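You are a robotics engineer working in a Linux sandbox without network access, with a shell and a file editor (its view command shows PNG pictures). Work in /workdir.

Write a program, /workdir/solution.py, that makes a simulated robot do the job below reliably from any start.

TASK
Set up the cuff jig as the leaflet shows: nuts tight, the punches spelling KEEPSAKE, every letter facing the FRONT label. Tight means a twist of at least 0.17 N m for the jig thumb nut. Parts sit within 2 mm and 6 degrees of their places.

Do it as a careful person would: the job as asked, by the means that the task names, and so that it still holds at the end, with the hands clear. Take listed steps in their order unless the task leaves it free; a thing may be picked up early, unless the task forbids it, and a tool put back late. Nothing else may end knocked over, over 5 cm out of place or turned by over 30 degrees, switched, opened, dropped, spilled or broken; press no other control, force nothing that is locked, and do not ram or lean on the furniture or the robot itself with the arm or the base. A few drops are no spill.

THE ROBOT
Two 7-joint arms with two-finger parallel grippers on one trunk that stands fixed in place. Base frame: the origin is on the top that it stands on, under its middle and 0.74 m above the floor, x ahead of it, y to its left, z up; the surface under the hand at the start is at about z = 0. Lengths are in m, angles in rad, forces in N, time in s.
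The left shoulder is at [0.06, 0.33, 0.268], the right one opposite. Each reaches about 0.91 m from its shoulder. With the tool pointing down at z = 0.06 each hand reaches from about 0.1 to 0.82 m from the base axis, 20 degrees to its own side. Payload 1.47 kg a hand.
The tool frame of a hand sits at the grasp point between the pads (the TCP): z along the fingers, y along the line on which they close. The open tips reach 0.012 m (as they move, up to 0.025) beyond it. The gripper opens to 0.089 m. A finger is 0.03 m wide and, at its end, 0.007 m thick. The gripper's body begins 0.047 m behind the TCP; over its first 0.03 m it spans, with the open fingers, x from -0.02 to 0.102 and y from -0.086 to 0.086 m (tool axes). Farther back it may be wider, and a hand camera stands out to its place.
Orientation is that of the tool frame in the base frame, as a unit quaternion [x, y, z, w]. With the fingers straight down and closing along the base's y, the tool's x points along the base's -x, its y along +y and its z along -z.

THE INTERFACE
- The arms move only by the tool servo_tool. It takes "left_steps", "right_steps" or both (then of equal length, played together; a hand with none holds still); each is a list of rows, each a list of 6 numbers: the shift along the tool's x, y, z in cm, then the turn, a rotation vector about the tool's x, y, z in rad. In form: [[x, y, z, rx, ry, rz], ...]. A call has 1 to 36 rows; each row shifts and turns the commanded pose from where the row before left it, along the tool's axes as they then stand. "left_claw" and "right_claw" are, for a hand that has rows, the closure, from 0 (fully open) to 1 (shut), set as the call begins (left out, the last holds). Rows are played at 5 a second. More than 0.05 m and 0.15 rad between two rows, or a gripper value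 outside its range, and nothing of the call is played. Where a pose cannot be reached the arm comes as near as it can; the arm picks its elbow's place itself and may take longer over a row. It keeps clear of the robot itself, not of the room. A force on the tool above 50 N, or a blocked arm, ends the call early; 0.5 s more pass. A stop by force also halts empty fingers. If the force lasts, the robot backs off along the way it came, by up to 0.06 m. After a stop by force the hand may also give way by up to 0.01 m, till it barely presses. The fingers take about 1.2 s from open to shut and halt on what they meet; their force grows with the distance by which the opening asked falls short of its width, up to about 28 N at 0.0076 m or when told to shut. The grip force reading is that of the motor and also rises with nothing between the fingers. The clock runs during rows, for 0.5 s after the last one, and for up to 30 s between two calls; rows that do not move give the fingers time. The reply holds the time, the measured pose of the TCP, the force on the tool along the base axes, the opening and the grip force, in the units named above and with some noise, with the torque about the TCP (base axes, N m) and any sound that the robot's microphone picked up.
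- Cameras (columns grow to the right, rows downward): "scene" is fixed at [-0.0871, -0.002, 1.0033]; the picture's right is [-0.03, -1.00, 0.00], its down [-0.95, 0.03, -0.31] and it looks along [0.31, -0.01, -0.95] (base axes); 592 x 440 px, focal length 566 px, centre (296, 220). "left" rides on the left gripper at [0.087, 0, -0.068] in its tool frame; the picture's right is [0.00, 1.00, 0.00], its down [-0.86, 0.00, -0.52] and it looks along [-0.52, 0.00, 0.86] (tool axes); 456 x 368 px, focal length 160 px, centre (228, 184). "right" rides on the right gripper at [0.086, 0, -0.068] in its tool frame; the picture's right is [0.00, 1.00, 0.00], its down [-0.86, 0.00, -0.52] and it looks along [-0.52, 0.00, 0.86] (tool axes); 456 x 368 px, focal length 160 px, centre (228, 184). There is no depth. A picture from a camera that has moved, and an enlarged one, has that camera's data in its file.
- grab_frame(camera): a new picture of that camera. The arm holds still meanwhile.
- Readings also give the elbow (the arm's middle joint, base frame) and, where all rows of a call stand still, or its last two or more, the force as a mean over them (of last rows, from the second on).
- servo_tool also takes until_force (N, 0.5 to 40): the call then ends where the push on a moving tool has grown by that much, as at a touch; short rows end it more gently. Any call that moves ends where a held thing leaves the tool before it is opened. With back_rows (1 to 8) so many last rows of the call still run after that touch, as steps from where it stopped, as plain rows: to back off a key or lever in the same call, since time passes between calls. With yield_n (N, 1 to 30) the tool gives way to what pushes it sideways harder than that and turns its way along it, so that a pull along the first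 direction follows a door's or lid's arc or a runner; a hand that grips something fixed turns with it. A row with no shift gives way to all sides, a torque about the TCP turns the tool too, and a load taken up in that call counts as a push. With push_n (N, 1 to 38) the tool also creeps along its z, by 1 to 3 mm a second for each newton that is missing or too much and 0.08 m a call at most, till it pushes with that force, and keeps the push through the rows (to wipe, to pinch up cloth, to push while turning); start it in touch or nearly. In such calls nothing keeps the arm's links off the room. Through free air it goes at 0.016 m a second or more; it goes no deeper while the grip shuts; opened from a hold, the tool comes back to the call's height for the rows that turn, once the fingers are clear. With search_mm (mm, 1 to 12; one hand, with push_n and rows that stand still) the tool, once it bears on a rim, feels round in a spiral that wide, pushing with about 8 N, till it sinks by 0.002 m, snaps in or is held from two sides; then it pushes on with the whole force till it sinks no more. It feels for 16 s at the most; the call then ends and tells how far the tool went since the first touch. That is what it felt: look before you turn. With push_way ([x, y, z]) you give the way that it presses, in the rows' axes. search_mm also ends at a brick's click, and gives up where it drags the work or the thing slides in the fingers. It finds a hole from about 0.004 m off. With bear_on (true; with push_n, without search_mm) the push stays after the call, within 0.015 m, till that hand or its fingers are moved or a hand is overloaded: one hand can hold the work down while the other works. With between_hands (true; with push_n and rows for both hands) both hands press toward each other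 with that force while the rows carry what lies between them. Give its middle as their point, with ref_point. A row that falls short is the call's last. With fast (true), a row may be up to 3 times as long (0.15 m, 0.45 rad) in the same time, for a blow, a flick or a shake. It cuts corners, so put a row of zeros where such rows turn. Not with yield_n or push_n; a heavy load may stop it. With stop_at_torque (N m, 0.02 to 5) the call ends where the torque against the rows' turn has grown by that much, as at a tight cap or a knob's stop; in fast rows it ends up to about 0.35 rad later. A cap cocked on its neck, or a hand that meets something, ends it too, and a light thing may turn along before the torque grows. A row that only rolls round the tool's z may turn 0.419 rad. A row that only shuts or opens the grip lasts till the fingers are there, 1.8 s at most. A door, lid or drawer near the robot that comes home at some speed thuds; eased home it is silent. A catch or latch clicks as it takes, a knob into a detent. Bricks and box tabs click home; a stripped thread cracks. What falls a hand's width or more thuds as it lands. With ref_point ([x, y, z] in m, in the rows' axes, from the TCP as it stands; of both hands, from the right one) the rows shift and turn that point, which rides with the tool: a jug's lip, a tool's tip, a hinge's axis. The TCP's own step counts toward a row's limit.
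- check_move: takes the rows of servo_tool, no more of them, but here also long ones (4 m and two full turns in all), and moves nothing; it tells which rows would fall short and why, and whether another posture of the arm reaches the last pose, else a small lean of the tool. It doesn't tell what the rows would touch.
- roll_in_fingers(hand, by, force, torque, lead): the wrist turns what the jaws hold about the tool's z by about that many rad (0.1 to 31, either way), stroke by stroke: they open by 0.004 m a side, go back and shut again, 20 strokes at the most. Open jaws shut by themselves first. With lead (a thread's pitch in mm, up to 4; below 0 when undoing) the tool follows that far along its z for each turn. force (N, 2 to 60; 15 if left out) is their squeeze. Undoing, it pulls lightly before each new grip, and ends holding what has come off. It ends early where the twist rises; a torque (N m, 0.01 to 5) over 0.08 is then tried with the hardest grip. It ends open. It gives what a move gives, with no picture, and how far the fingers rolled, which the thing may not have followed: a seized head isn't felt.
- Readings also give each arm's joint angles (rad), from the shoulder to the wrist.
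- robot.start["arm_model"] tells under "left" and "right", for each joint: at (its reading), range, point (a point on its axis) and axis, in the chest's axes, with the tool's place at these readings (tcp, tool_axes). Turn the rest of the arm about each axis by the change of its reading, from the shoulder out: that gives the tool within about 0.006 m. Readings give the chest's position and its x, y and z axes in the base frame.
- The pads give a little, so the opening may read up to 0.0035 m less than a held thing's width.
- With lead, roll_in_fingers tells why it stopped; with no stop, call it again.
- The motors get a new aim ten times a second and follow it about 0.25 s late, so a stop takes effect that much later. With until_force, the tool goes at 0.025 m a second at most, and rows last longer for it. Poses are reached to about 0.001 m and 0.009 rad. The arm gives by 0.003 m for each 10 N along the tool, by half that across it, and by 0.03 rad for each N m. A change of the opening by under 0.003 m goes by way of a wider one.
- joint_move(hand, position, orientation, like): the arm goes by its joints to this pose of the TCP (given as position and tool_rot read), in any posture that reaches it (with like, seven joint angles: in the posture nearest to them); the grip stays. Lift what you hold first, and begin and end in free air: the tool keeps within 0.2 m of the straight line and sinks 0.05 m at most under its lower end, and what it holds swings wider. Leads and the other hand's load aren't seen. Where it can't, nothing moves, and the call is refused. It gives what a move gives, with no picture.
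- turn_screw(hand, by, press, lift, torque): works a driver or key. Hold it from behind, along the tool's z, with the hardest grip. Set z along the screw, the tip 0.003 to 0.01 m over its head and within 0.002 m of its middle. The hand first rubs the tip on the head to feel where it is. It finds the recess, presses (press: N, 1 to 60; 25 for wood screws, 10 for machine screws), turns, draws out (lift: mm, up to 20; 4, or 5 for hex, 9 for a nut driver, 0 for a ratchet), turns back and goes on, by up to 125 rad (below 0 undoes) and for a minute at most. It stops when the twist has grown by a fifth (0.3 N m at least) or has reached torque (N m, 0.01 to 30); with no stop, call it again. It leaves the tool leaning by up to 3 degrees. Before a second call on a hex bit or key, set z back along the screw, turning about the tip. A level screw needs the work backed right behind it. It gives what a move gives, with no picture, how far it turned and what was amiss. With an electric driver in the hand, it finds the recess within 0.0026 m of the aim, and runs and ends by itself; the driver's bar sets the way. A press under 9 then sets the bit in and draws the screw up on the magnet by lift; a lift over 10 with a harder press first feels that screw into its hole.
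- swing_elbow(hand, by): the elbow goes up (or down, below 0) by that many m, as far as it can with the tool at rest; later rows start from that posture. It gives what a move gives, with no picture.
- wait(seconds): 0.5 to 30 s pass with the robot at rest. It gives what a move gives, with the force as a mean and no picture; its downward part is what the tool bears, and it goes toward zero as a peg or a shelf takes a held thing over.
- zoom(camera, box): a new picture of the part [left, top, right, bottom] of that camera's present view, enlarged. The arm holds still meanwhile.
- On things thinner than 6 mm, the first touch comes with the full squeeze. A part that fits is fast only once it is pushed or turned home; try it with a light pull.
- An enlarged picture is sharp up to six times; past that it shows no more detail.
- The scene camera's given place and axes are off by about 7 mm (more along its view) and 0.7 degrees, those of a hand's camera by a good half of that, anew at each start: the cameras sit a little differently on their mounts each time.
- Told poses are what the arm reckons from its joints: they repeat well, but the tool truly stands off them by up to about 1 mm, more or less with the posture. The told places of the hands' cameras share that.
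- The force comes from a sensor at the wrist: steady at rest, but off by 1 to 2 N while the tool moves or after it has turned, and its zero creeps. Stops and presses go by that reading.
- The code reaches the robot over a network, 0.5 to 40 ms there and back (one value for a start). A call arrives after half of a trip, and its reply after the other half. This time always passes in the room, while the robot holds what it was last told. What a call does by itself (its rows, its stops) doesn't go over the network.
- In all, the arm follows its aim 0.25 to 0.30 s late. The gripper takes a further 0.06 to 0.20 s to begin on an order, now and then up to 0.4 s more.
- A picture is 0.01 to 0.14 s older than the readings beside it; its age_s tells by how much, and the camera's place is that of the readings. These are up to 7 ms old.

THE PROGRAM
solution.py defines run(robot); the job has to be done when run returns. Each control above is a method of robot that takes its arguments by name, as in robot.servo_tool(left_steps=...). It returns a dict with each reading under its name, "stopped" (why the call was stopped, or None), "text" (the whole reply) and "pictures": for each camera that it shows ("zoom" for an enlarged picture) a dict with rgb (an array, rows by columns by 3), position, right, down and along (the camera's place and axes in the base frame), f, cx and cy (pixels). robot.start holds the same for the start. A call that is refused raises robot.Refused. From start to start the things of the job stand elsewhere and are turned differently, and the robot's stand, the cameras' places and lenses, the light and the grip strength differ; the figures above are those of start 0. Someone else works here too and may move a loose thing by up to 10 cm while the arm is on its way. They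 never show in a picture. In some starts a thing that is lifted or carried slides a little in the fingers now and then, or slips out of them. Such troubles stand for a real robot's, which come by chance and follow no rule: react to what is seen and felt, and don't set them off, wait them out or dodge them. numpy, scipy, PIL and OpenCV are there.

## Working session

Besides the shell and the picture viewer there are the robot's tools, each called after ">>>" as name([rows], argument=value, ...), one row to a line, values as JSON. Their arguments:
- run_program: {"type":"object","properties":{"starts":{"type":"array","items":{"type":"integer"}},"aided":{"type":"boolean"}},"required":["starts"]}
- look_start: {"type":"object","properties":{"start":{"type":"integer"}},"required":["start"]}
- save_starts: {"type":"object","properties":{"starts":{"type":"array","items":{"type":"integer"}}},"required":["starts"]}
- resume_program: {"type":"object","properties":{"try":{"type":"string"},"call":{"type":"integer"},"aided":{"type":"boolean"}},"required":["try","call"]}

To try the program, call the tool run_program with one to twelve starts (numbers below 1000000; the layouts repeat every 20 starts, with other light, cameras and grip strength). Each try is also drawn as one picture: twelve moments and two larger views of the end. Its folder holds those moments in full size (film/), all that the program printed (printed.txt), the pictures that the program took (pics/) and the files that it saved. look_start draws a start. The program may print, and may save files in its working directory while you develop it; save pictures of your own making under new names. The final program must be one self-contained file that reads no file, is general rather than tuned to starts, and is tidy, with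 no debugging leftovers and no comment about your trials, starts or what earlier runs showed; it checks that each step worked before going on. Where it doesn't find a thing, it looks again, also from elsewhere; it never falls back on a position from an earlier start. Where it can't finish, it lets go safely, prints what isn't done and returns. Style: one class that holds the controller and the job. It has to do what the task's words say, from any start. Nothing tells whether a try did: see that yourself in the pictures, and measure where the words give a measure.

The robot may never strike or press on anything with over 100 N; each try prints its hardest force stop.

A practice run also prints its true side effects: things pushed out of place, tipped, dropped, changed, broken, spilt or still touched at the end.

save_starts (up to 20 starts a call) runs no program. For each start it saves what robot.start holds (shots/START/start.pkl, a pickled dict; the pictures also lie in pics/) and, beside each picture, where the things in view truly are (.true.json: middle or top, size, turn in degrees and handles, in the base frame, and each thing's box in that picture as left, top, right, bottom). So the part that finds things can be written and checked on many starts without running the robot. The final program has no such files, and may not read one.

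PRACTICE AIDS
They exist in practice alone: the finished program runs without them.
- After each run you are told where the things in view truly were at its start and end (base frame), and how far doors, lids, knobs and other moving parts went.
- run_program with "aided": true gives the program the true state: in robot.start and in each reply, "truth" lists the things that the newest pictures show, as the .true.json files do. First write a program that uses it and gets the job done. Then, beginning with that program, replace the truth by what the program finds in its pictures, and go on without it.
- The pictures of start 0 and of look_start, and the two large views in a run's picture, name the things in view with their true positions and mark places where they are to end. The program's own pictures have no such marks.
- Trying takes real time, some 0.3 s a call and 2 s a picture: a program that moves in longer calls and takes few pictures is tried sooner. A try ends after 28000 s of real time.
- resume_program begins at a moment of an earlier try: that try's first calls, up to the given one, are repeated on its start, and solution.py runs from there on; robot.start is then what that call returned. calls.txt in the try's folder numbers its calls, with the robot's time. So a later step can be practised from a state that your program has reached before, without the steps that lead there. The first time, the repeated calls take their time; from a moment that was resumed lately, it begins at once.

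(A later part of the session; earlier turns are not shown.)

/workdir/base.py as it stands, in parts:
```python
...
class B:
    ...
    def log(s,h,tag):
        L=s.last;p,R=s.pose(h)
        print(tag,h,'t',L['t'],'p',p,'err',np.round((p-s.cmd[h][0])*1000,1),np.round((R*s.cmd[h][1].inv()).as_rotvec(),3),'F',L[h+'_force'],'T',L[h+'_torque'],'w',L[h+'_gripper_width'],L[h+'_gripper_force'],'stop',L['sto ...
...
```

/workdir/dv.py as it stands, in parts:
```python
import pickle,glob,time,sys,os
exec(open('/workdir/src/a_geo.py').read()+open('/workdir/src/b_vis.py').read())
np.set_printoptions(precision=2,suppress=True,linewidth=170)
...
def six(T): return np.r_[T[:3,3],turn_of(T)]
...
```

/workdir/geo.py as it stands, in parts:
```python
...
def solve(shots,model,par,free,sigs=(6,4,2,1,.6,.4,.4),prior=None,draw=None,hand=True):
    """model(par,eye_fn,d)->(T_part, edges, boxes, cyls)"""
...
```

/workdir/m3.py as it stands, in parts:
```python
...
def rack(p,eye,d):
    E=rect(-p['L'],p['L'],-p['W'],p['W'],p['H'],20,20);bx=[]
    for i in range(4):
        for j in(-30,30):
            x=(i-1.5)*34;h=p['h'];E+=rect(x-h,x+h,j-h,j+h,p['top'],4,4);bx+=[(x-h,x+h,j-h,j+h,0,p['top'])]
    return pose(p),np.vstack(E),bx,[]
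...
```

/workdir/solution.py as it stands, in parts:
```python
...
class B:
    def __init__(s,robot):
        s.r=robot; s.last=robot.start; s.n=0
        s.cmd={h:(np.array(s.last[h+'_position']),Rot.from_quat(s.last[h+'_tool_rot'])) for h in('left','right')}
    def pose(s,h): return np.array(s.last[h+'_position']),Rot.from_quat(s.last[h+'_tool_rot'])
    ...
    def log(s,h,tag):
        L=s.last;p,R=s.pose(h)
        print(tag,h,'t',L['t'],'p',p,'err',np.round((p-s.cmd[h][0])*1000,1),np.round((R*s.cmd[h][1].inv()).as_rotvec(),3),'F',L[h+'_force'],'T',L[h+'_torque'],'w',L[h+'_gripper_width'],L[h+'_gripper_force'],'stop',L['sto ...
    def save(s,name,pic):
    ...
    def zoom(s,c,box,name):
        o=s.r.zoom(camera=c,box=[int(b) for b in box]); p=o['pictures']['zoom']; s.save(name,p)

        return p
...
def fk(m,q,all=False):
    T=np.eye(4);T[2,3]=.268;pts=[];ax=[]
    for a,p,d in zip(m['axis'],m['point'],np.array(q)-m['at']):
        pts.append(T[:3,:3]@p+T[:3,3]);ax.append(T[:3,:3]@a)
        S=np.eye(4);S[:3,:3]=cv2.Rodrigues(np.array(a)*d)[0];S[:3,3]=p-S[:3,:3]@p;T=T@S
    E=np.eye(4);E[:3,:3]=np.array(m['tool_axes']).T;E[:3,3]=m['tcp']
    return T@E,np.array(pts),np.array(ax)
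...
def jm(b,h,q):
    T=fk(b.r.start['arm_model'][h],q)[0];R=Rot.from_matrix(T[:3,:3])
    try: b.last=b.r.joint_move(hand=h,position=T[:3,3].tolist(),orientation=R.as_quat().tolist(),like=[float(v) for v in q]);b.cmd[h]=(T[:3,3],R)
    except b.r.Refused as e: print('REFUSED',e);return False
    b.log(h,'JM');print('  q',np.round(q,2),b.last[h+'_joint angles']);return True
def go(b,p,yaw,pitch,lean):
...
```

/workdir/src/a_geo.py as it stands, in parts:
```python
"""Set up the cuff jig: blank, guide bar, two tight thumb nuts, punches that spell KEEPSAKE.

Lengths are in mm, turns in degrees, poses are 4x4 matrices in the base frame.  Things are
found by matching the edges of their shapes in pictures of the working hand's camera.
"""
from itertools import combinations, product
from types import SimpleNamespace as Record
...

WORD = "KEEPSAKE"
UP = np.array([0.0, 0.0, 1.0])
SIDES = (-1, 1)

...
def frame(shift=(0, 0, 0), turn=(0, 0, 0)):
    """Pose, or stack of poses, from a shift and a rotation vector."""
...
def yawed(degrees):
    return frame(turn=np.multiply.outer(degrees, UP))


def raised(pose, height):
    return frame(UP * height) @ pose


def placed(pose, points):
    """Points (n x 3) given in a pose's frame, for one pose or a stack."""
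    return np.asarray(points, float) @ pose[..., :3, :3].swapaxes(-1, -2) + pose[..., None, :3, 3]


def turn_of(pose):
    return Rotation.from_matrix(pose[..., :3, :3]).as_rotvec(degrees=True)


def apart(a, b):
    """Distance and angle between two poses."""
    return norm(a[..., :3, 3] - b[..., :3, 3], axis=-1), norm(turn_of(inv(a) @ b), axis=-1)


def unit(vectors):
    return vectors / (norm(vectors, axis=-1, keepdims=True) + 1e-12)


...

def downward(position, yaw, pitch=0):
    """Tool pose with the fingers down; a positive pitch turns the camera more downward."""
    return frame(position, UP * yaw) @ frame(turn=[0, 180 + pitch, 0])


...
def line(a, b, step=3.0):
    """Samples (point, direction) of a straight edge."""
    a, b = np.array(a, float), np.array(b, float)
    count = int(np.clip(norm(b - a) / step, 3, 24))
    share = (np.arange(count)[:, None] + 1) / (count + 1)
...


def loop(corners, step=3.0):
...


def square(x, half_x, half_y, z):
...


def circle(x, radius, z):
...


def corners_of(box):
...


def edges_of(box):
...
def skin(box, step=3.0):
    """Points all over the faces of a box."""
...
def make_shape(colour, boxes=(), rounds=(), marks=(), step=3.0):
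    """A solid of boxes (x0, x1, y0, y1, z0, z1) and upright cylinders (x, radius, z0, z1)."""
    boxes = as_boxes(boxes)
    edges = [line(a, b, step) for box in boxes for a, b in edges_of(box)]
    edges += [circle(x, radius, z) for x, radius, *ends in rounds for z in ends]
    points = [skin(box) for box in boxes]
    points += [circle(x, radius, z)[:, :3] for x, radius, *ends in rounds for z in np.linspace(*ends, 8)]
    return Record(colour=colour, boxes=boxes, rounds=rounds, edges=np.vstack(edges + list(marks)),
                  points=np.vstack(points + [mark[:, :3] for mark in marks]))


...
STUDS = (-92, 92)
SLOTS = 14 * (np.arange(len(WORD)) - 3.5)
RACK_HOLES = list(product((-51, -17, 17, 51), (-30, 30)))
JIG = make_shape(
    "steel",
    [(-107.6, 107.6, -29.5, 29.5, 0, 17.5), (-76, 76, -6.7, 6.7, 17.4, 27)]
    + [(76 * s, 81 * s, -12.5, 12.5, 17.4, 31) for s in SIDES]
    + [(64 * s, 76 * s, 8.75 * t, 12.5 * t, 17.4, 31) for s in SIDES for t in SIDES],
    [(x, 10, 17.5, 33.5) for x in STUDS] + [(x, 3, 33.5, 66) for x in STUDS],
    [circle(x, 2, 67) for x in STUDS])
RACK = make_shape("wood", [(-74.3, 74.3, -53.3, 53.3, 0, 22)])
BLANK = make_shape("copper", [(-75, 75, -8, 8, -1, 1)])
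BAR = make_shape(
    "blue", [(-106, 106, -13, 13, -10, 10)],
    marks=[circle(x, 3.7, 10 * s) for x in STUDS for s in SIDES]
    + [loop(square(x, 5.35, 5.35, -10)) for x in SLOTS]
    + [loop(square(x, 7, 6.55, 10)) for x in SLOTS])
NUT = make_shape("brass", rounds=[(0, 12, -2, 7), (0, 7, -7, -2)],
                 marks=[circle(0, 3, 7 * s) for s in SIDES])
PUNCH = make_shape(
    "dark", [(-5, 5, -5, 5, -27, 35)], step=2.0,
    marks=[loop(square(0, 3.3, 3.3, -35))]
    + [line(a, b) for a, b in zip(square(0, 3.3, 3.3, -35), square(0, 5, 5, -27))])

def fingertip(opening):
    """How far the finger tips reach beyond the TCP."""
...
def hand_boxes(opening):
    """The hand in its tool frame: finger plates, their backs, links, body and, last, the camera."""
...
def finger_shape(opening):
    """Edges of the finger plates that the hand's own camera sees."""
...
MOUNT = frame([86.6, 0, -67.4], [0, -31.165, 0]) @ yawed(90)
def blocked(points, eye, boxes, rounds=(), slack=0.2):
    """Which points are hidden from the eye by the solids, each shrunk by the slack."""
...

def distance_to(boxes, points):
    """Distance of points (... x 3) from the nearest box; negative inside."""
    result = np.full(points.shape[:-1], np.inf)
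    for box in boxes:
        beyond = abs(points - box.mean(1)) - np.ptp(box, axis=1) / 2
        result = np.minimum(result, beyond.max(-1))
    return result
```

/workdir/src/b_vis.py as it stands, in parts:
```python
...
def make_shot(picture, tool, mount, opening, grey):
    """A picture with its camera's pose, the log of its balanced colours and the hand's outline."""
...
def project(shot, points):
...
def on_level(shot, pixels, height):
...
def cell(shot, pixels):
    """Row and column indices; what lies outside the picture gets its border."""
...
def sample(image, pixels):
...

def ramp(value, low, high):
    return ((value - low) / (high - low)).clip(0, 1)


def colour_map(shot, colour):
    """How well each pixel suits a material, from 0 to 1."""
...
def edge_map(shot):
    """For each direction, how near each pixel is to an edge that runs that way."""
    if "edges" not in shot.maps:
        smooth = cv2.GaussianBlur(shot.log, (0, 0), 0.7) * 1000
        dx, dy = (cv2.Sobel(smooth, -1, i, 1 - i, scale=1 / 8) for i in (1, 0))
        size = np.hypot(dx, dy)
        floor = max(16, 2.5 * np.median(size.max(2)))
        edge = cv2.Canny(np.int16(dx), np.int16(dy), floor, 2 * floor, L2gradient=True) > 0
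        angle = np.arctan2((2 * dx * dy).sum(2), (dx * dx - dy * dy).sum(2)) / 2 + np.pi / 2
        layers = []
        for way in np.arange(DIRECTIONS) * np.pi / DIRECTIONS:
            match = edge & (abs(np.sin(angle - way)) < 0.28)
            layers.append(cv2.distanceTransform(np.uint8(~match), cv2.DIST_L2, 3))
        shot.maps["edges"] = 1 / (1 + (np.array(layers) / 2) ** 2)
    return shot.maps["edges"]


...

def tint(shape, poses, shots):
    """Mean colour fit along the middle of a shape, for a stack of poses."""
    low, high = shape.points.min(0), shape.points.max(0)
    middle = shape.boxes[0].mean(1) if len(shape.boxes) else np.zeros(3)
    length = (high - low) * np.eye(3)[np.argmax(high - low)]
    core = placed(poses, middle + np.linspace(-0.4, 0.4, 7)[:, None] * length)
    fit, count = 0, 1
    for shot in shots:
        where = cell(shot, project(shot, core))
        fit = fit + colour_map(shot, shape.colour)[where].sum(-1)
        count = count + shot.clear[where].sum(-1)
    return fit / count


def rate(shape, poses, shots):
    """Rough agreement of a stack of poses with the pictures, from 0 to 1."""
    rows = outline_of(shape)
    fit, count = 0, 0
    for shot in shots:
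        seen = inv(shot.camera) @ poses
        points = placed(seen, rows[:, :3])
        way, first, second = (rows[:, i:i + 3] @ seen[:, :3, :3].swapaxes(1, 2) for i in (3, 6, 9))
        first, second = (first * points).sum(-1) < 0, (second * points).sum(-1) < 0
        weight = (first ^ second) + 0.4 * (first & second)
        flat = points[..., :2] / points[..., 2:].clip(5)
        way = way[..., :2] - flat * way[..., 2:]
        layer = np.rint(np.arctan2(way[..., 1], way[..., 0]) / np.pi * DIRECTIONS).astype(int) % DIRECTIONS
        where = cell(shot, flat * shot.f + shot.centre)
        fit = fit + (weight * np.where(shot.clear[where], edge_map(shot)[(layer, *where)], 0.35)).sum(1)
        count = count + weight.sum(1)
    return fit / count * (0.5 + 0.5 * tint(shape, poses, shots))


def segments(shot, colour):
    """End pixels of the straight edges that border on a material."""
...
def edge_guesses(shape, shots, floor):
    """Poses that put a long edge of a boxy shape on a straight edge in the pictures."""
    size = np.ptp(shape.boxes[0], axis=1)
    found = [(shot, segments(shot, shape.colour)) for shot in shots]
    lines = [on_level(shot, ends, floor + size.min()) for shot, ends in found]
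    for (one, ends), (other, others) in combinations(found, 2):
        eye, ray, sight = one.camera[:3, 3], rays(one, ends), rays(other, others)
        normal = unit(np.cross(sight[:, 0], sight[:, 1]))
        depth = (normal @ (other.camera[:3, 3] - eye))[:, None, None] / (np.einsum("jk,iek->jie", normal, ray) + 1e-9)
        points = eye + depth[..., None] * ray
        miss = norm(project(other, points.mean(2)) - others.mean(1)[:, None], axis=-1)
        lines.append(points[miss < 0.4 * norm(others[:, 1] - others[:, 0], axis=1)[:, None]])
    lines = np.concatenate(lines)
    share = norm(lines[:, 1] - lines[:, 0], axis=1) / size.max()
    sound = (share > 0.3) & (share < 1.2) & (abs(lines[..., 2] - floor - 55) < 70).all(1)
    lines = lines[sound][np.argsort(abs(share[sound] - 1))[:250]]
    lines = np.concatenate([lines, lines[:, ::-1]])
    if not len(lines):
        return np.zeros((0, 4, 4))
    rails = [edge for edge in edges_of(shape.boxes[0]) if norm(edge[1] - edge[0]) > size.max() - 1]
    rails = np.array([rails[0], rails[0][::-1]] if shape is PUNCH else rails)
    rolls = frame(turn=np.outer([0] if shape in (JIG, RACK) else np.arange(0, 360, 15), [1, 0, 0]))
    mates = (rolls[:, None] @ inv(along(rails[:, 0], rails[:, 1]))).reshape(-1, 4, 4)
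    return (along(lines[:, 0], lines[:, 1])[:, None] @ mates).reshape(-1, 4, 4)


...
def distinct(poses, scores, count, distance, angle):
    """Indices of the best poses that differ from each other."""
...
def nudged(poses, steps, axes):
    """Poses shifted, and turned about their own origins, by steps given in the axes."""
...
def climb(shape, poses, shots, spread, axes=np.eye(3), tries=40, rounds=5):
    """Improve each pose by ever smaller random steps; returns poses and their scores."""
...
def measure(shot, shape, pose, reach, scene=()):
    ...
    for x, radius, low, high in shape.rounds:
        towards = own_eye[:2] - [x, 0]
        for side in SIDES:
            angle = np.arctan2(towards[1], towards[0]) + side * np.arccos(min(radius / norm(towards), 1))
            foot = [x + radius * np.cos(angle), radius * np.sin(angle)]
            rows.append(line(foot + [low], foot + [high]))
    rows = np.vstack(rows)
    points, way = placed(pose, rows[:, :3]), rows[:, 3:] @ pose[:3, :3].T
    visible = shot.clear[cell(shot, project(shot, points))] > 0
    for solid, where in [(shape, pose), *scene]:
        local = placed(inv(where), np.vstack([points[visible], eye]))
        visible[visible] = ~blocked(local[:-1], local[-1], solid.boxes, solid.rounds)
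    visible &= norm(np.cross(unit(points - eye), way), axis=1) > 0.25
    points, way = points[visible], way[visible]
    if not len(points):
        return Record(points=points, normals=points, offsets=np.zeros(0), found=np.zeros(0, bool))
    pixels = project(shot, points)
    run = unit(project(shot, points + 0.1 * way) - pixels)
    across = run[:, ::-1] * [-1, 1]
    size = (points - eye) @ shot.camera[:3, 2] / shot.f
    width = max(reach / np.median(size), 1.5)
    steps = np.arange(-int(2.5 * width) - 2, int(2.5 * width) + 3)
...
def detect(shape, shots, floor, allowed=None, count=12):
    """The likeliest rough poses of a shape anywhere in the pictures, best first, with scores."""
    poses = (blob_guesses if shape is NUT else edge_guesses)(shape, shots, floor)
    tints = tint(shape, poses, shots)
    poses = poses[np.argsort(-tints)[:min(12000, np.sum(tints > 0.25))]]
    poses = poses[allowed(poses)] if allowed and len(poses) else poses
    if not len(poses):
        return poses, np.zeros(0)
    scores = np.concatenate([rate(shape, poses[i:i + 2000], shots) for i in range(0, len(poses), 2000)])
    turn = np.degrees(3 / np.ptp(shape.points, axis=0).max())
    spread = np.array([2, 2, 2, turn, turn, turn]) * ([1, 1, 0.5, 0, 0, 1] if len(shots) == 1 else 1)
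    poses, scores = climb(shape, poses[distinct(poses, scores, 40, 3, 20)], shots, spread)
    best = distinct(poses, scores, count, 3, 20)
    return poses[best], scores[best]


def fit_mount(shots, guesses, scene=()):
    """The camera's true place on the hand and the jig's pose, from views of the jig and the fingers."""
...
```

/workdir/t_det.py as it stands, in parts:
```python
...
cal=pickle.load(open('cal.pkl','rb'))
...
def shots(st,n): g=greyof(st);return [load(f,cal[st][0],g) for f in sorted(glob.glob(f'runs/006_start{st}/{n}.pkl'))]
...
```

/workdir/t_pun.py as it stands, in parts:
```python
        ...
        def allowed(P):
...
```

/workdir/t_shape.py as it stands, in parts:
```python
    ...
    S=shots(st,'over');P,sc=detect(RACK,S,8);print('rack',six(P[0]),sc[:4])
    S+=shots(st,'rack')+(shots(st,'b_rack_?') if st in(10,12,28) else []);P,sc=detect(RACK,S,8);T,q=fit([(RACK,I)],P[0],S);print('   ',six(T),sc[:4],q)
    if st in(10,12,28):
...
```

View /workdir/v/b.png

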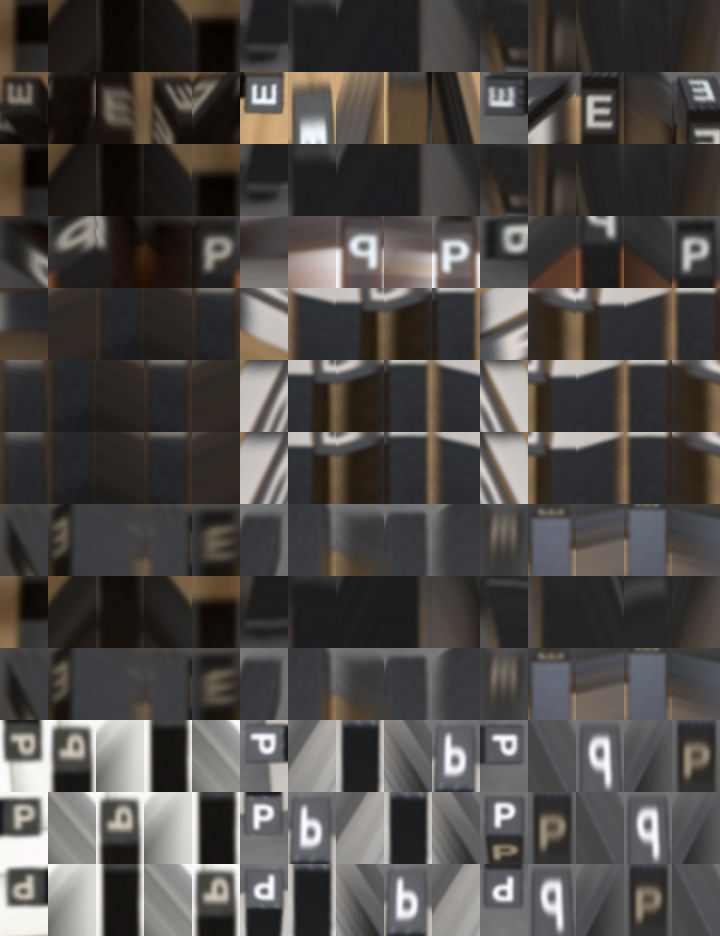

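```bash
cd /workdir; python3 - <<'E'
s=open('src/a_geo.py').read()
s=s.replace('(-74.3, 74.3, -53.3, 53.3, 0, 22)','(-74.2, 74.2, -53.2, 53.2, 0, 22)')
s=s.replace('''"dark", [(-5, 5, -5, 5, -27, 35)], step=2.0,
    marks=[loop(square(0, 3.3, 3.3, -35))]
    + [line(a, b) for a, b in zip(square(0, 3.3, 3.3, -35), square(0, 5, 5, -27))])''','''"dark", [(-4.9, 4.9, -4.9, 4.9, -26.8, 35)], step=2.0,
    marks=[loop(square(0, 3.3, 3.3, -35))]
    + [line(a, b) for a, b in zip(square(0, 3.3, 3.3, -35), square(0, 4.9, 4.9, -26.8))])''')
s=s.replace('''    + [loop(square(x, 7, 6.55, 10)) for x in SLOTS])''','''    + [loop(square(x, 6.7, 6.5, 10)) for x in SLOTS])''')
s=s.replace('''    return Record(colour=colour, boxes=boxes, rounds=rounds, edges=np.vstack(edges + list(marks)),
                  points=np.vstack(points + [mark[:, :3] for mark in marks]))''','''    points = np.vstack(points + [mark[:, :3] for mark in marks])
    return Record(colour=colour, boxes=boxes, rounds=rounds, edges=np.vstack(edges + list(marks)),
                  points=points, bounds=np.c_[points.min(0), points.max(0)])''')
open('src/a_geo.py','w').write(s)
s=open('src/b_vis.py').read()
a=s.index('def tint(');b=s.index('def rate(')
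s=s[:a]+'''def tint(shape, poses, shots):
    """Colour fit along the middle of a shape, less that on its worse side, for a stack of poses."""
    size = np.ptp(shape.bounds, axis=1)
    middle = shape.boxes[0].mean(1) if len(shape.boxes) else np.zeros(3)
    core = placed(poses, middle + np.outer(np.linspace(-0.4, 0.4, 7), np.diag(size)[size.argmax()]))
    fit, count = 0, 1
    for shot in shots:
        aside = unit(np.cross(core[:, -1] - core[:, 0], core[:, 3] - shot.camera[:3, 3])) * (0.7 * size[1] + 3)
        where = cell(shot, project(shot, core + np.multiply.outer([0, -1, 1], aside[:, None])))
        fit = fit + colour_map(shot, shape.colour)[where].sum(-1)
        count = count + shot.clear[where].sum(-1)
    inside, *beside = fit / count
    return inside if shape is JIG else (inside - 0.5 * np.max(beside, 0)).clip(0)


'''+s[b:]
s=s.replace('''    rolls = frame(turn=np.outer([0] if shape in (JIG, RACK) else np.arange(0, 360, 15), [1, 0, 0]))
''','''    rolls = range(0, 360, 15) if size[1] < 1.5 * size.min() else (-20, 0, 20) if shape is BLANK else [0]
    rolls = frame(turn=np.outer(rolls, [1, 0, 0]))
''')
s=s.replace('''    turn = np.degrees(3 / np.ptp(shape.points, axis=0).max())''','''    turn = np.degrees(3 / np.ptp(shape.bounds))''')
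s=s.replace('''    best = distinct(poses, scores, count, 3, 20)
''','''    scores = scores * allowed(poses) if allowed else scores
    best = [i for i in distinct(poses, scores, count, 3, 20) if scores[i] > 0.2]
''')
s=s.replace('''        shot.maps["edges"] = 1 / (1 + (np.array(layers) / 2) ** 2)''','''        shot.maps["edges"] = 1 / (1 + (np.array(layers) / max(2, 0.8 * shot.f / shot.camera[2, 3])) ** 2)''')
s+='''def patch(shot, pose, half_x, half_y):
    """Brightness of a flat piece of surface seen square on, at 4 pixels a mm."""
    x, y = np.meshgrid(np.arange(-half_x, half_x + 0.1, 0.25), np.arange(half_y, -half_y - 0.1, -0.25))
    return sample(shot.rgb, project(shot, placed(pose, np.dstack([x, y, 0 * x])))).mean(2)


def glyph(strokes):
    image = np.zeros((35, 35), np.uint8)
    lines = [np.int32((np.reshape(stroke, (-1, 2)) * [4, -4] + 17) * 16) for stroke in strokes]
    return cv2.GaussianBlur(np.float32(cv2.polylines(image, lines, False, 255, 4, cv2.LINE_AA, 4)), (0, 0), 1.5)


GLYPHS = {
    "K": glyph([(-2, -2.8, -2, 2.8), (2, 2.8, -1.2, 0, 2.3, -2.8)]),
    "E": glyph([(1.9, 2.75, -1.6, 2.75, -1.6, -2.75, 1.9, -2.75), (-1.6, 0.1, 1.6, 0.1)]),
    "P": glyph([(-1.7, -2.8, -1.7, 2.75, 1, 2.75, 2.1, 1.9, 2.1, 0.6, 1, -0.3, -1.7, -0.3)]),
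    "S": glyph([(1.6, 2.5, 0, 2.9, -1.5, 2.3, -1.7, 1, 0, 0.1, 1.8, -0.9, 1.6, -2.3, 0, -2.9, -1.8, -2.4)]),
    "A": glyph([(-2.5, -2.8, 0, 2.8, 2.5, -2.8), (-1.7, -1.5, 1.7, -1.5)])}
LETTER_FACES = frame([[0, 0, 35], [0, -5, 26.3]], [[0, 0, 0], [90, 0, 0]])


def read_punch(pose, shots, scene=()):
    """(match, letter, pose): the pose is turned so that the punch's lettered side is its -y."""
    readings = []
    for turned in pose @ yawed(np.arange(4) * 90):
        match, weight = np.zeros(len(GLYPHS)), 0.02
        for shot, face in product(shots, turned @ LETTER_FACES):
            eye, corners = shot.camera[:3, 3], placed(face, square(0, 3, 3, 0))
            facing = unit(eye - face[:3, 3]) @ face[:3, 2]
            if facing > 0.2 and in_sight(shot, corners, scene).all():
                seen = patch(shot, face, 5.25, 5.25)
                found = [cv2.matchTemplate(seen, g, cv2.TM_CCOEFF_NORMED).max() for g in GLYPHS.values()]
                match += facing * np.array(found) * ramp(seen[6:-6, 6:-6].std(), 1.5, 4)
                weight += facing
        readings += [(value / weight, letter, turned) for letter, value in zip(GLYPHS, match)]
    return max(readings, key=lambda reading: reading[0])


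'''
s=s.replace('''    visible = shot.clear[cell(shot, project(shot, points))] > 0
    for solid, where in [(shape, pose), *scene]:
        local = placed(inv(where), np.vstack([points[visible], eye]))
        visible[visible] = ~blocked(local[:-1], local[-1], solid.boxes, solid.rounds)
    visible &= norm(np.cross(unit(points - eye), way), axis=1) > 0.25
''','''    visible = in_sight(shot, points, [(shape, pose), *scene])
    visible &= norm(np.cross(unit(points - eye), way), axis=1) > 0.25
''')
s=s.replace('''def ramp(value''','''def in_sight(shot, points, scene):
    """Which points are in the picture and hidden neither by the hand nor by a (shape, pose)."""
    return (shot.clear[cell(shot, project(shot, points))] > 0) & ~screened(points, shot.camera[:3, 3], scene)


def ramp(value''')
open('src/b_vis.py','w').write(s)
s=open('src/a_geo.py').read()
s=s.replace('''def distance_to(''','''def screened(points, eye, scene):
    """Which points are hidden from the eye by any (shape, pose) of the scene."""
    hidden = np.zeros(len(points), bool)
    for shape, pose in scene:
        local = placed(inv(pose), np.vstack([points, eye]))
        hidden |= blocked(local[:-1], local[-1], shape.boxes, shape.rounds)
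    return hidden


def distance_to(''')
open('src/a_geo.py','w').write(s)
E
cat > t_let.py <<'E'
from t_shape import *
for st in(10,12,28):
    S=shots(st,'b_rack_?');P,sc=detect(RACK,S,8);T,q=fit([(RACK,I)],frame([*P[0][:2,3],8])@yawed(-90),S,(9,9,.5,.1,.1,5));print('   ',six(T),sc[:4],q)
    found=[(RACK,T)]
    for h in RACK_HOLES:
        g=T@frame([*h,39]);P,sc=climb(PUNCH,np.array([g]*6),S,np.array([2,2,.3,3,3,3]));U,q=fit([(PUNCH,I)],P[sc.argmax()],S,scene=[(RACK,T)],reach=1)
        m,l,U=read_punch(U,S,found);print(h,sc.max().round(2),round(q,2),round(m,2),l,six(inv(g)@U))
for st in cal:
    J=cal[st][1];out=[]
    for s in shots(st,'cal*'):
        for a in(0,180):
            F=J@yawed(a)@frame([0,-30,9],[90,0,0])
            if unit(s.camera[:3,3]-F[:3,3])@F[:3,2]>.2:
                p=np.log(patch(s,F,18,3).mean(0)+12);out.append((round(F[0,2]),round(float((p-cv2.GaussianBlur(p[None],(0,0),10)[0]).std()),4)))
    print(st,out)
E
python3 t_let.py; python3 t_det.py blank bar nut | cut -c1-150
```

```text
    [231.24  96.1    7.51   0.02   0.02 -90.02] [0.63 0.62 0.47 0.46] 0.6300940438871473
(-51, -30) 0.23 0.23 0.38 P [  -1.99   -0.43   -0.9    10.04   -5.09 -178.72]
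(-51, 30) 0.46 0.71 0.89 S [-0.47 -1.11  3.52 -0.33 -0.61 -0.71]
(-17, -30) 0.62 0.73 0.94 A [ 0.47 -0.48  1.19  0.45 -0.53 -4.22]
(-17, 30) 0.54 0.8 0.94 K [ 0.15 -4.12  1.38  8.43  0.04 -3.95]
(17, -30) 0.22 0.2 0.24 E [ 1.37 -4.72 -0.61  4.47  2.16 -1.09]
(17, 30) 0.52 0.61 0.38 A [ -0.11   1.65   1.39   0.51   6.36 175.99]
(51, -30) 0.57 0.75 0.93 K [ 0.1  -0.12  0.62  0.61 -0.08 -4.03]
(51, 30) 0.19 0.24 0.21 E [  1.02   3.16  -0.36  -1.26   1.9  -93.62]
    [329.64 196.73   8.5    0.02   0.02 -89.9 ] [0.54 0.54 0.37 0.35] 0.853035143769968
(-51, -30) 0.31 0.35 0.38 E [-2.08  2.07 -0.63 -6.53 -6.74 -1.88]
(-51, 30) 0.38 0.67 0.89 S [-0.2  -0.25  1.43  0.75 -0.52  1.19]
(-17, -30) 0.61 0.86 0.94 A [ 0.07  0.02  0.11  0.08 -0.02 -2.2 ]
(-17, 30) 0.27 0.73 0.4 A [ -5.44   1.29  -5.76  15.35 -20.56 -89.04]
(17, -30) 0.59 0.84 0.93 P [ 0.13  0.09  0.26 -0.06  0.03 -0.18]
(17, 30) 0.62 0.88 0.89 E [ 0.16 -0.18  0.35  0.23  0.08  0.17]
(51, -30) 0.52 0.63 0.93 K [ 0.01  0.54  0.01  1.25  0.61 -1.75]
(51, 30) 0.14 0.21 0.11 A [  1.41  -0.98   2.95   3.47  -0.9  179.91]
    [279.24  95.65   8.35  -0.05  -0.02 -89.94] [0.62 0.6  0.47 0.45] 0.9181818181818182
(-51, -30) 0.26 0.22 0.32 P [ -1.87   2.37   1.06  -6.65   8.98 179.36]
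(-51, 30) 0.53 0.83 0.9 S [-0.12  0.13  0.03  0.56  0.25  3.74]
(-17, -30) 0.68 0.89 0.94 A [-0.3   0.07 -0.11  0.22  0.04 -1.51]
(-17, 30) 0.6 0.84 0.94 K [ 3.6   0.13 -0.09  0.3   9.3   1.34]
(17, -30) 0.19 0.3 0.11 E [ 0.9   1.54 -1.19 -5.99  2.49  2.2 ]
(17, 30) 0.6 0.79 0.9 E [-0.    0.04 -0.04  0.24 -0.17  1.36]
(51, -30) 0.65 0.76 0.91 K [ 2.8  -0.01 -0.08 -0.18  7.6  -0.48]
(51, 30) 0.14 0.22 0.21 E [ 0.57 -2.08 -1.48  3.47 -3.31 90.03]
3 [(-1, 0.1076), (1, 0.0091)]
5 [(-1, 0.157), (1, 0.0143)]
10 [(-1, 0.0954), (1, 0.0152)]
12 [(-1, 0.0844), (1, 0.0168)]
17 [(-1, 0.1303), (1, 0.0121)]
28 [(-1, 0.0939), (1, 0.0109)]
blank 3 over err [ 0.69  0.33 -7.05] tilt 0 20.0 [0.68 0.66 0.65] [0.48] q 0 0.3
blank 3 a_blank_? err [ 0.06  0.71 -0.25] tilt 0 1.1 [0.8  0.68 0.66] [0.53] q 0.87 0.8
blank 10 over err [ 0.32 -0.96 -8.29] tilt 0 0.0 [0.65 0.65 0.64] [0.46] q 0 0.3
blank 10 a_blank_? err [0.62 0.44 0.25] tilt 0 3.4 [0.76 0.74 0.7 ] [0.55] q 0.72 0.9
blank 10 over2 err [1.07 1.47 2.36] tilt 0 0.0 [0.66 0.66 0.65] [0.61] q 0 0.3
blank 10 b_blank_? err [ 0.83  0.38 -0.19] tilt 0 2.7 [0.73 0.63 0.6 ] [0.58] q 0.59 0.9
blank 12 over err [ 1.87  3.26 -9.16] tilt 0 0.0 [0.8  0.76 0.52] [0.52] q 0 0.2
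blank 12 a_blank_? err [-0.25  1.    0.36] tilt 0 3.3 [0.79 0.68 0.66] [0.56] q 0.78 0.5
blank 12 over2 err [0.07 2.34 1.22] tilt 0 0.0 [0.68 0.67 0.65] [0.55] q 0 0.2
blank 12 b_blank_? err [-0.08  1.18  0.39] tilt 0 0.9 [0.82 0.75 0.71] [0.54] q 0.75 0.6
blank 17 over err [ 0.08 -0.46 -8.36] tilt 0 0.0 [0.71 0.7  0.7 ] [0.53] q 0 0.3
blank 17 a_blank_? err [-0.02  0.19  0.31] tilt 0 1.8 [0.77 0.72 0.66] [0.59] q 0.81 0.8
blank 28 over err [  4.55  -1.87 -14.81] tilt 0 20.0 [0.75 0.74 0.54] [0.54] q 0 0.3
blank 28 a_blank_? err [-0.38 -0.56  0.19] tilt 0 1.6 [0.75 0.74 0.66] [0.58] q 0.89 0.8
blank 28 over2 err [-1.49 -0.3   3.88] tilt 0 20.0 [0.74 0.73 0.73] [0.59] q 0 0.3
blank 28 b_blank_? err [-0.54 -1.12  0.7 ] tilt 0 0.1 [0.76 0.76 0.67] [0.48] q 0.77 0.8
bar 3 over err [-2.62  4.19  6.21] tilt 180 0.0 [0.77 0.76 0.75] [] q 0 0.3
bar 3 a_bar_? err [ 0.72  1.1  -0.01] tilt 180 178.5 [0.75 0.74 0.73] [] q 0.89 1.3
bar 10 over err [-0.87 -0.28 -2.05] tilt 28 165.0 [0.82 0.81 0.81] [] q 0 0.3
bar 10 a_bar_? err [ 1.14 -0.22 -1.1 ] tilt 28 152.6 [0.72 0.72 0.7 ] [] q 0.68 2.0
bar 10 over2 err [ -4.02 -30.4   -3.44] tilt 28 15.0 [0.54 0.53 0.52] [0.54] q 0 0.3
bar 12 over err [  3.7   -0.31 -11.17] tilt 0 15.0 [0.85 0.84 0.84] [] q 0 0.3
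bar 12 a_bar_? err [-0.67  1.3   1.18] tilt 0 4.5 [0.74 0.74 0.74] [0.63] q 0.63 1.6
bar 12 over2 err [ 3.51 -1.7  -3.4 ] tilt 0 165.0 [0.79 0.78 0.78] [] q 0 0.3
bar 17 over err [ 0.81 -1.76 -1.68] tilt 10 90.0 [0.88 0.87 0.83] [] q 0 0.3
bar 17 a_bar_? err [0.15 0.96 0.22] tilt 10 169.2 [0.75 0.74 0.72] [] q 0.58 1.7
bar 28 over err [ 3.   -0.27 -4.43] tilt 7 0.0 [0.76 0.75 0.73] [] q 0 0.3
bar 28 a_bar_? err [ 0.11 -0.2  -0.24] tilt 7 8.8 [0.77 0.77 0.77] [] q 0.59 1.8
bar 28 over2 err [ -2.44 -13.62   4.85] tilt 8 150.0 [0.59 0.59 0.59] [] q 0 0.3
nut 3 over err [ 0.93 -0.84  1.39] tilt 0 45.0 [0.71 0.7  0.7 ] [] q 0 0.2
nut 3 a_nut_? err [0.18 0.82 0.27] tilt 0 1.0 [0.48 0.43 0.42] [0.34] q 0.91 0.7
nut 10 over err [ 0.2  -1.4   2.11] tilt 0 135.0 [0.68 0.68 0.67] [] q 0 0.2
nut 10 a_nut_? err [0.3  0.5  4.61] tilt 0 178.2 [0.43 0.4  0.39] [0.32] q 0.47 0.7
nut 10 over2 err [ 1.76 -2.64  3.  ] tilt 0 135.0 [0.68 0.67 0.66] [] q 0 0.2
nut 10 b_nut_? err [ 0.91 -0.03  0.26] tilt 0 1.4 [0.47 0.41 0.4 ] [] q 0.87 0.7
nut 12 over err [-2.11 -0.58  2.87] tilt 0 45.0 [0.71 0.7  0.69] [] q 0 0.2
nut 12 a_nut_? err [0.09 1.   5.33] tilt 0 177.7 [0.46 0.44 0.4 ] [0.3] q 0.48 0.7
nut 12 over2 err [-1.99  0.68  1.37] tilt 180 135.0 [0.68 0.67 0.67] [] q 0 0.2
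nut 12 b_nut_? err [-0.65  0.56 -0.08] tilt 180 179.5 [0.66 0.59 0.5 ] [] q 0.81 0.7
nut 17 over err [ 1.14 -2.75  2.95] tilt 0 135.0 [0.68 0.68 0.68] [] q 0 0.2
nut 17 a_nut_? err [-0.15  0.41  0.3 ] tilt 0 1.8 [0.46 0.42 0.35] [0.33] q 0.83 0.7
nut 28 over err [ 0.84 -2.91  3.07] tilt 0 45.0 [0.71 0.7  0.7 ] [] q 0 0.2
nut 28 a_nut_? err [ 0.05 -0.33  0.62] tilt 0 1.8 [0.53 0.49 0.44] [] q 0.91 0.8
nut 28 over2 err [ 0.35 -0.9  -2.63] tilt 90 135.0 [0.63 0.56 0.52] [] q 0 0.2
nut 28 b_nut_? err [-0.73 -0.55  0.52] tilt 90 90.0 [0.54 0.48 0.38] [] q 0.89 0.7
```

```bash
cd /workdir; cat > src/c_plan.py <<'E'
# ---------------------------------------------------------------- grasps and room

def handling(shape, closings, spots, depths, offsets, **traits):
    """Give a shape its grasps (tool poses in its frame); each choice comes with a cost.

    closings: (turn of the closing axis from y, width); spots: points held; depths: how far the
    finger tips pass the spot; offsets: how far the spot is from the middle of the pads.
    """
    rows = np.array([[*turn, *spot, pitch, -offset, 0, depth - fingertip(width), width,
                      spots[spot] + depths[depth] + offsets[offset]]
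                     for (turn, width), spot, pitch, depth, offset
                     in product(closings, spots, range(0, 360, 15), depths, offsets)])
    poses = frame(rows[:, 3:6], rows[:, :3]) @ frame(turn=np.outer(rows[:, 6], [0, 1, 0])) @ frame(rows[:, 7:10])
    hull = np.vstack([line(a, b, 8)[:, :3] for a, b in edges_of(shape.bounds)])
    roomy = distance_to(hand_boxes(30)[6:], placed(inv(poses), hull)).min(1) > 6
    vars(shape).update(traits, grasps=poses[roomy], widths=rows[roomy, 10], costs=rows[roomy, 11])


def turns(*vectors):
    return frame(turn=vectors)


# entry: how deep a part goes into its seat; short: how far above it the part may be let go;
# alike: turns that change nothing; mistakes: poses that pictures confuse; stances: ways to
# stand it on the mat, the most useful first.
handling(BLANK, [(UP * yaw, 16) for yaw in (0, 180)],
         {(x, 0, 0): abs(x) / 20 for x in (0, -20, 20, -40, 40)}, {5: 0, 1.9: 1}, {0: 0},
         entry=4.0, short=1.3, alike=yawed([0, 180]), mistakes=frame([[0, 0, -2], [0, 0, 2]]),
         stances=[turns([0, 0, 0])])
handling(BAR, [(UP * yaw, 26) for yaw in (0, 180)] + [((90 * s, 0, 0), 20) for s in SIDES],
         {(x, 0, 0): abs(x) / 20 for x in range(-80, 81, 20)}, {5: 0, 1: 0.7, -3: 2}, {0: 0},
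         entry=33.0, short=2.5, alike=yawed([0, 180]), mistakes=turns([180, 0, 0], [90, 0, 0], [-90, 0, 0]),
         stances=[turns([0, 0, 0]), turns([0, 90, 0], [0, -90, 0]), turns([180, 0, 0], [90, 0, 0], [-90, 0, 0])])
handling(NUT, [(UP * yaw, 23.4) for yaw in range(0, 360, 15)],
         {(0, 0, 2.5): 0}, {6: 0, 3: 0.5, 0: 1.5}, {0: 0, -6: 0.5, 6: 0.5},
         entry=7.0, short=3.0, alike=yawed(np.arange(0, 360, 30)), mistakes=frame([[0, 0, 5]], [180, 0, 0]),
         stances=[turns([0, 0, 0]), frame(turn=[90, 0, 0]) @ yawed(np.arange(0, 360, 30)), turns([180, 0, 0])])
handling(PUNCH, [(UP * yaw, 10) for yaw in range(0, 360, 90)],
         {(0, 0, 25): 0, (0, 0, 10): 0.6, (0, 0, -5): 1.5}, {10: 0, 4: 0.5, 0.5: 1, -2: 2.5}, {0: 0, -10: 0.3, 10: 0.3},
         entry=25.0, short=6.0, alike=yawed([0]), mistakes=frame([[0, 0, 8.2]], [180, 0, 0]),
         stances=[frame(turn=[90, 0, 0]) @ yawed([0, 90, 180, 270])])

FINGER_GAP = 4.5
MAP_CORNER, MAP_SIZE = np.array([-100, -850]), np.array([1000, 1600])


def map_cell(points):
    """Indices into a map of the table, which has cells of 1 mm."""
    index = (np.rint(points[..., :2]).astype(int) - MAP_CORNER).clip(0, MAP_SIZE - 1)
    return index[..., 0], index[..., 1]


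def headroom(heights, poses, points):
    """How far the points, given in the poses' frames, stay above a height map."""
    where = placed(poses, points)
    return (where[..., 2] - heights[map_cell(where)]).min()


def hand_skin(width):
    """Points on the fingers, from shut on a part to opened round it, and on the rest of the hand."""
    shut, opened = hand_boxes(width), hand_boxes(min(width + 2 * FINGER_GAP, 89))
    boxes = np.stack([np.minimum(shut, opened)[..., 0], np.maximum(shut, opened)[..., 1]], -1)
    return np.vstack([skin(box, 4) for box in boxes[:4]]), np.vstack([skin(box, 12) for box in boxes[4:]])


def backed(tool, distance):
    """The tool drawn upward in the plane of its pads."""
    return frame(distance * unit(UP - tool[2, 1] * tool[:3, 1])) @ tool


def levelled(pose, axes, limit=6):
    """The pose with those of its axes that are nearly level made level."""
    for axis in axes:
        slope = np.degrees(np.arcsin(pose[2, axis].clip(-1, 1)))
        if abs(slope) < limit:
            pose = nudged(pose, np.r_[0, 0, 0, slope * unit(np.cross(UP, pose[:3, axis]))], np.eye(3))
    return pose


def make_thing(name, shape, seat=None, letter=None):
    return Record(name=name, shape=shape, pose=None, seat=seat and frame(seat), letter=letter, mounted=False, tight=False)


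E
cat > src/d_job.py <<'E'
class CuffJigJob:
    """The controller and the job.  One arm works at a time while the other is raised out of the way."""

    def __init__(self, robot):
        self.robot, self.state, self.hand = robot, robot.start, None
        self.arms = robot.start["arm_model"]
        self.chest = frame(1000 * np.array(self.state["chest position"]))
        self.chest[:3, :3] = np.transpose(self.state["chest axes"])
        self.shoulders = {hand: placed(self.chest, 1000 * np.array(arm["point"]))[0] for hand, arm in self.arms.items()}
        self.offsets = {hand: 1000 * np.array(self.state[hand + "_position"])
                        - self.tool_behind(self.state["pictures"][hand])[:3, 3] for hand in self.arms}
        self.mounts, self.grey, self.floor = {}, 1.0, 5.0
        self.ground, self.room = np.zeros(MAP_SIZE, np.float32), np.zeros(MAP_SIZE, np.float32)
        self.blocked_poses = []
        self.jig, self.rack = make_thing("jig", JIG), make_thing("rack", RACK)
        self.blank, self.bar = make_thing("blank", BLANK, (0, 0, 28)), make_thing("guide bar", BAR, (0, 0, 44))
        self.nuts = [make_thing(side + " nut", NUT, (x, 0, 67)) for side, x in zip(("left", "right"), STUDS)]
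        self.punches = [make_thing(f"punch {i + 1} ({letter})", PUNCH, (x, 0, 64), letter)
                        for i, (letter, x) in enumerate(zip(WORD, SLOTS))]
        self.parts = [self.blank, self.bar, *self.nuts, *self.punches]

    # ------------------------------------------------------------ arm

    @property
    def tool(self):
        turn = Rotation.from_quat(self.state[self.hand + "_tool_rot"]).as_rotvec(degrees=True)
        return frame(1000 * np.array(self.state[self.hand + "_position"]), turn)

    @property
    def opening(self):
        return 1000 * self.state[self.hand + "_gripper_width"]

    @property
    def joints(self):
        return np.array(self.state[self.hand + "_joint angles"])

    def bearing(self, point):
        x, y = point[:2] - self.shoulders[self.hand][:2]
        return np.degrees(np.arctan2(y, x))

    def forward(self, joints):
        """The tool's pose at these joint angles, and the joints' axes and points."""
        arm = self.arms[self.hand]
        axes, points = np.array(arm["axis"]), 1000 * np.array(arm["point"])
        chain = [self.chest]
        for link in frame(points, np.degrees(axes * (joints - arm["at"])[:, None])) @ frame(-points):
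            chain.append(chain[-1] @ link)
        end = frame(1000 * np.array(arm["tcp"]))
        end[:3, :3] = np.transpose(arm["tool_axes"])
        chain = np.array(chain[1:])
        return chain[-1] @ end, np.einsum("ijk,ik->ij", chain[:, :3, :3], axes), placed(chain, points[:, None])[:, 0]

    def posture(self, pose):
        """Joint angles with an upright elbow for a tool pose, and how far they stay from trouble (rad)."""
        arm = self.arms[self.hand]
        joints = np.array([arm["axis"][0][2] * np.radians(self.bearing(pose[:3, 3])), 0, 0, 2, 0, 1.14, 0])
        now, axes, _ = self.forward(joints)
        twist = inv(now) @ pose
        joints[6] = np.arctan2(twist[1, 0] - twist[0, 1], twist[0, 0] + twist[1, 1]) * (axes[6] @ now[:3, 2])
        for _ in range(25):
            now, axes, points = self.forward(joints)
            miss = np.r_[pose[:3, 3] - now[:3, 3], 200 * np.radians(turn_of(pose @ inv(now)))]
            if norm(miss) < 0.5:
                joints[6] = (joints[6] + np.pi) % (2 * np.pi) - np.pi
                low, high = np.transpose(arm["range"])
                spare = np.minimum(joints - low, high - joints) - [0, 0, 0, 0, 0.2, 0.1, 0.2]
                return joints, min(spare.min(), joints[3] - 0.5, joints[5] - 0.1)
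            slopes = np.c_[np.cross(axes, now[:3, 3] - points), 200 * axes].T * [1, 1, 0, 1, 1, 1, 1]
            step = slopes.T @ np.linalg.solve(slopes @ slopes.T + 50 * np.eye(6), miss)
            joints = joints + step / max(1, 2 * abs(step).max())
        return joints, -1.0

    def servo(self, path, opening=None, pace=35.0, **guards):
        """Take the tool through the poses at pace mm a row; True if nothing stopped it."""
        rows, at = [], self.tool
        for goal in path:
            distance, angle = apart(at, goal)
            count = int(max(distance / pace, angle / 7)) + 1
            shift, turn = (goal[:3, 3] - at[:3, 3]) / count, turn_of(inv(at) @ goal) / count
            for _ in range(count):
                rows.append(np.r_[shift @ at[:3, :3] / 10, np.radians(turn)].tolist())
                at = frame(shift) @ at @ frame(turn=turn)
        rows = rows or [[0.0] * 6]
        if opening is not None:
            guards[self.hand + "_claw"] = float(np.clip(1 - opening / 89, 0, 1))
        for first in range(0, len(rows), 36):
            self.state = self.robot.servo_tool(**{self.hand + "_steps": rows[first:first + 36]}, **guards)
            if self.state["stopped"]:
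                return False
        return True

    def grip(self, opening):
        self.servo([], opening)

    def settle(self, goal, within=0.4):
        """Go to a nearby pose and take out what the joints' friction leaves."""
        for _ in range(4):
            distance, angle = apart(self.tool, goal)
            if distance < within and angle < within or not self.servo([goal], pace=15):
                break

    def swing(self, pose, joints):
        try:
            self.state = self.robot.joint_move(
                hand=self.hand, position=(pose[:3, 3] / 1000).tolist(), like=joints.tolist(),
                orientation=Rotation.from_matrix(pose[:3, :3]).as_quat().tolist())
        except self.robot.Refused:
            return False
        return not self.state["stopped"]

    def route(self, goal, points, margin, without=None):
        """Poses on the joints' way to above a goal, high enough for points that ride with the tool."""
        heights = self.relief(margin, without)
        path = np.array([self.forward(joints)[0] for joints in np.linspace(self.joints, self.posture(goal)[0], 25)])
        path[0], path[-1] = self.tool, goal
        own = np.linspace(path[0, 2, 3], path[-1, 2, 3], len(path))
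        path[:, 2, 3] = 0
        path[:, 2, 3] = own.clip(margin - headroom(heights, path, points))
        return path

    def travel(self, goal):
        """Bring the hand to a pose, or as low over it as is safe; False if the arm can't."""
        path = self.route(goal, np.vstack(hand_skin(self.opening)), 30)
        joints, spare = self.posture(path[-1])
        if spare < 0.03:
            return False
        if apart(self.tool, path[0])[0] > 3:
            self.servo(path[:1])
        return self.swing(path[-1], joints)

    def use(self, hand):
        """Raise the other arm out of the way and go on with this one."""
        if hand == self.hand:
            return
        self.hand = "left" if hand == "right" else "right"
        self.withdraw()
        twist = self.joints[2]
        joints = np.array([0.45 - twist, 0, twist, 0.35, 0, 1.9, self.joints[6]])
        if not self.swing(self.forward(joints)[0], joints):
            raise RuntimeError(f"the {self.hand} arm can't be raised out of the way")
        self.hand = hand

    def withdraw(self):
        if self.tool[2, 3] < 230:
            self.servo([raised(self.tool, 250 - self.tool[2, 3])])

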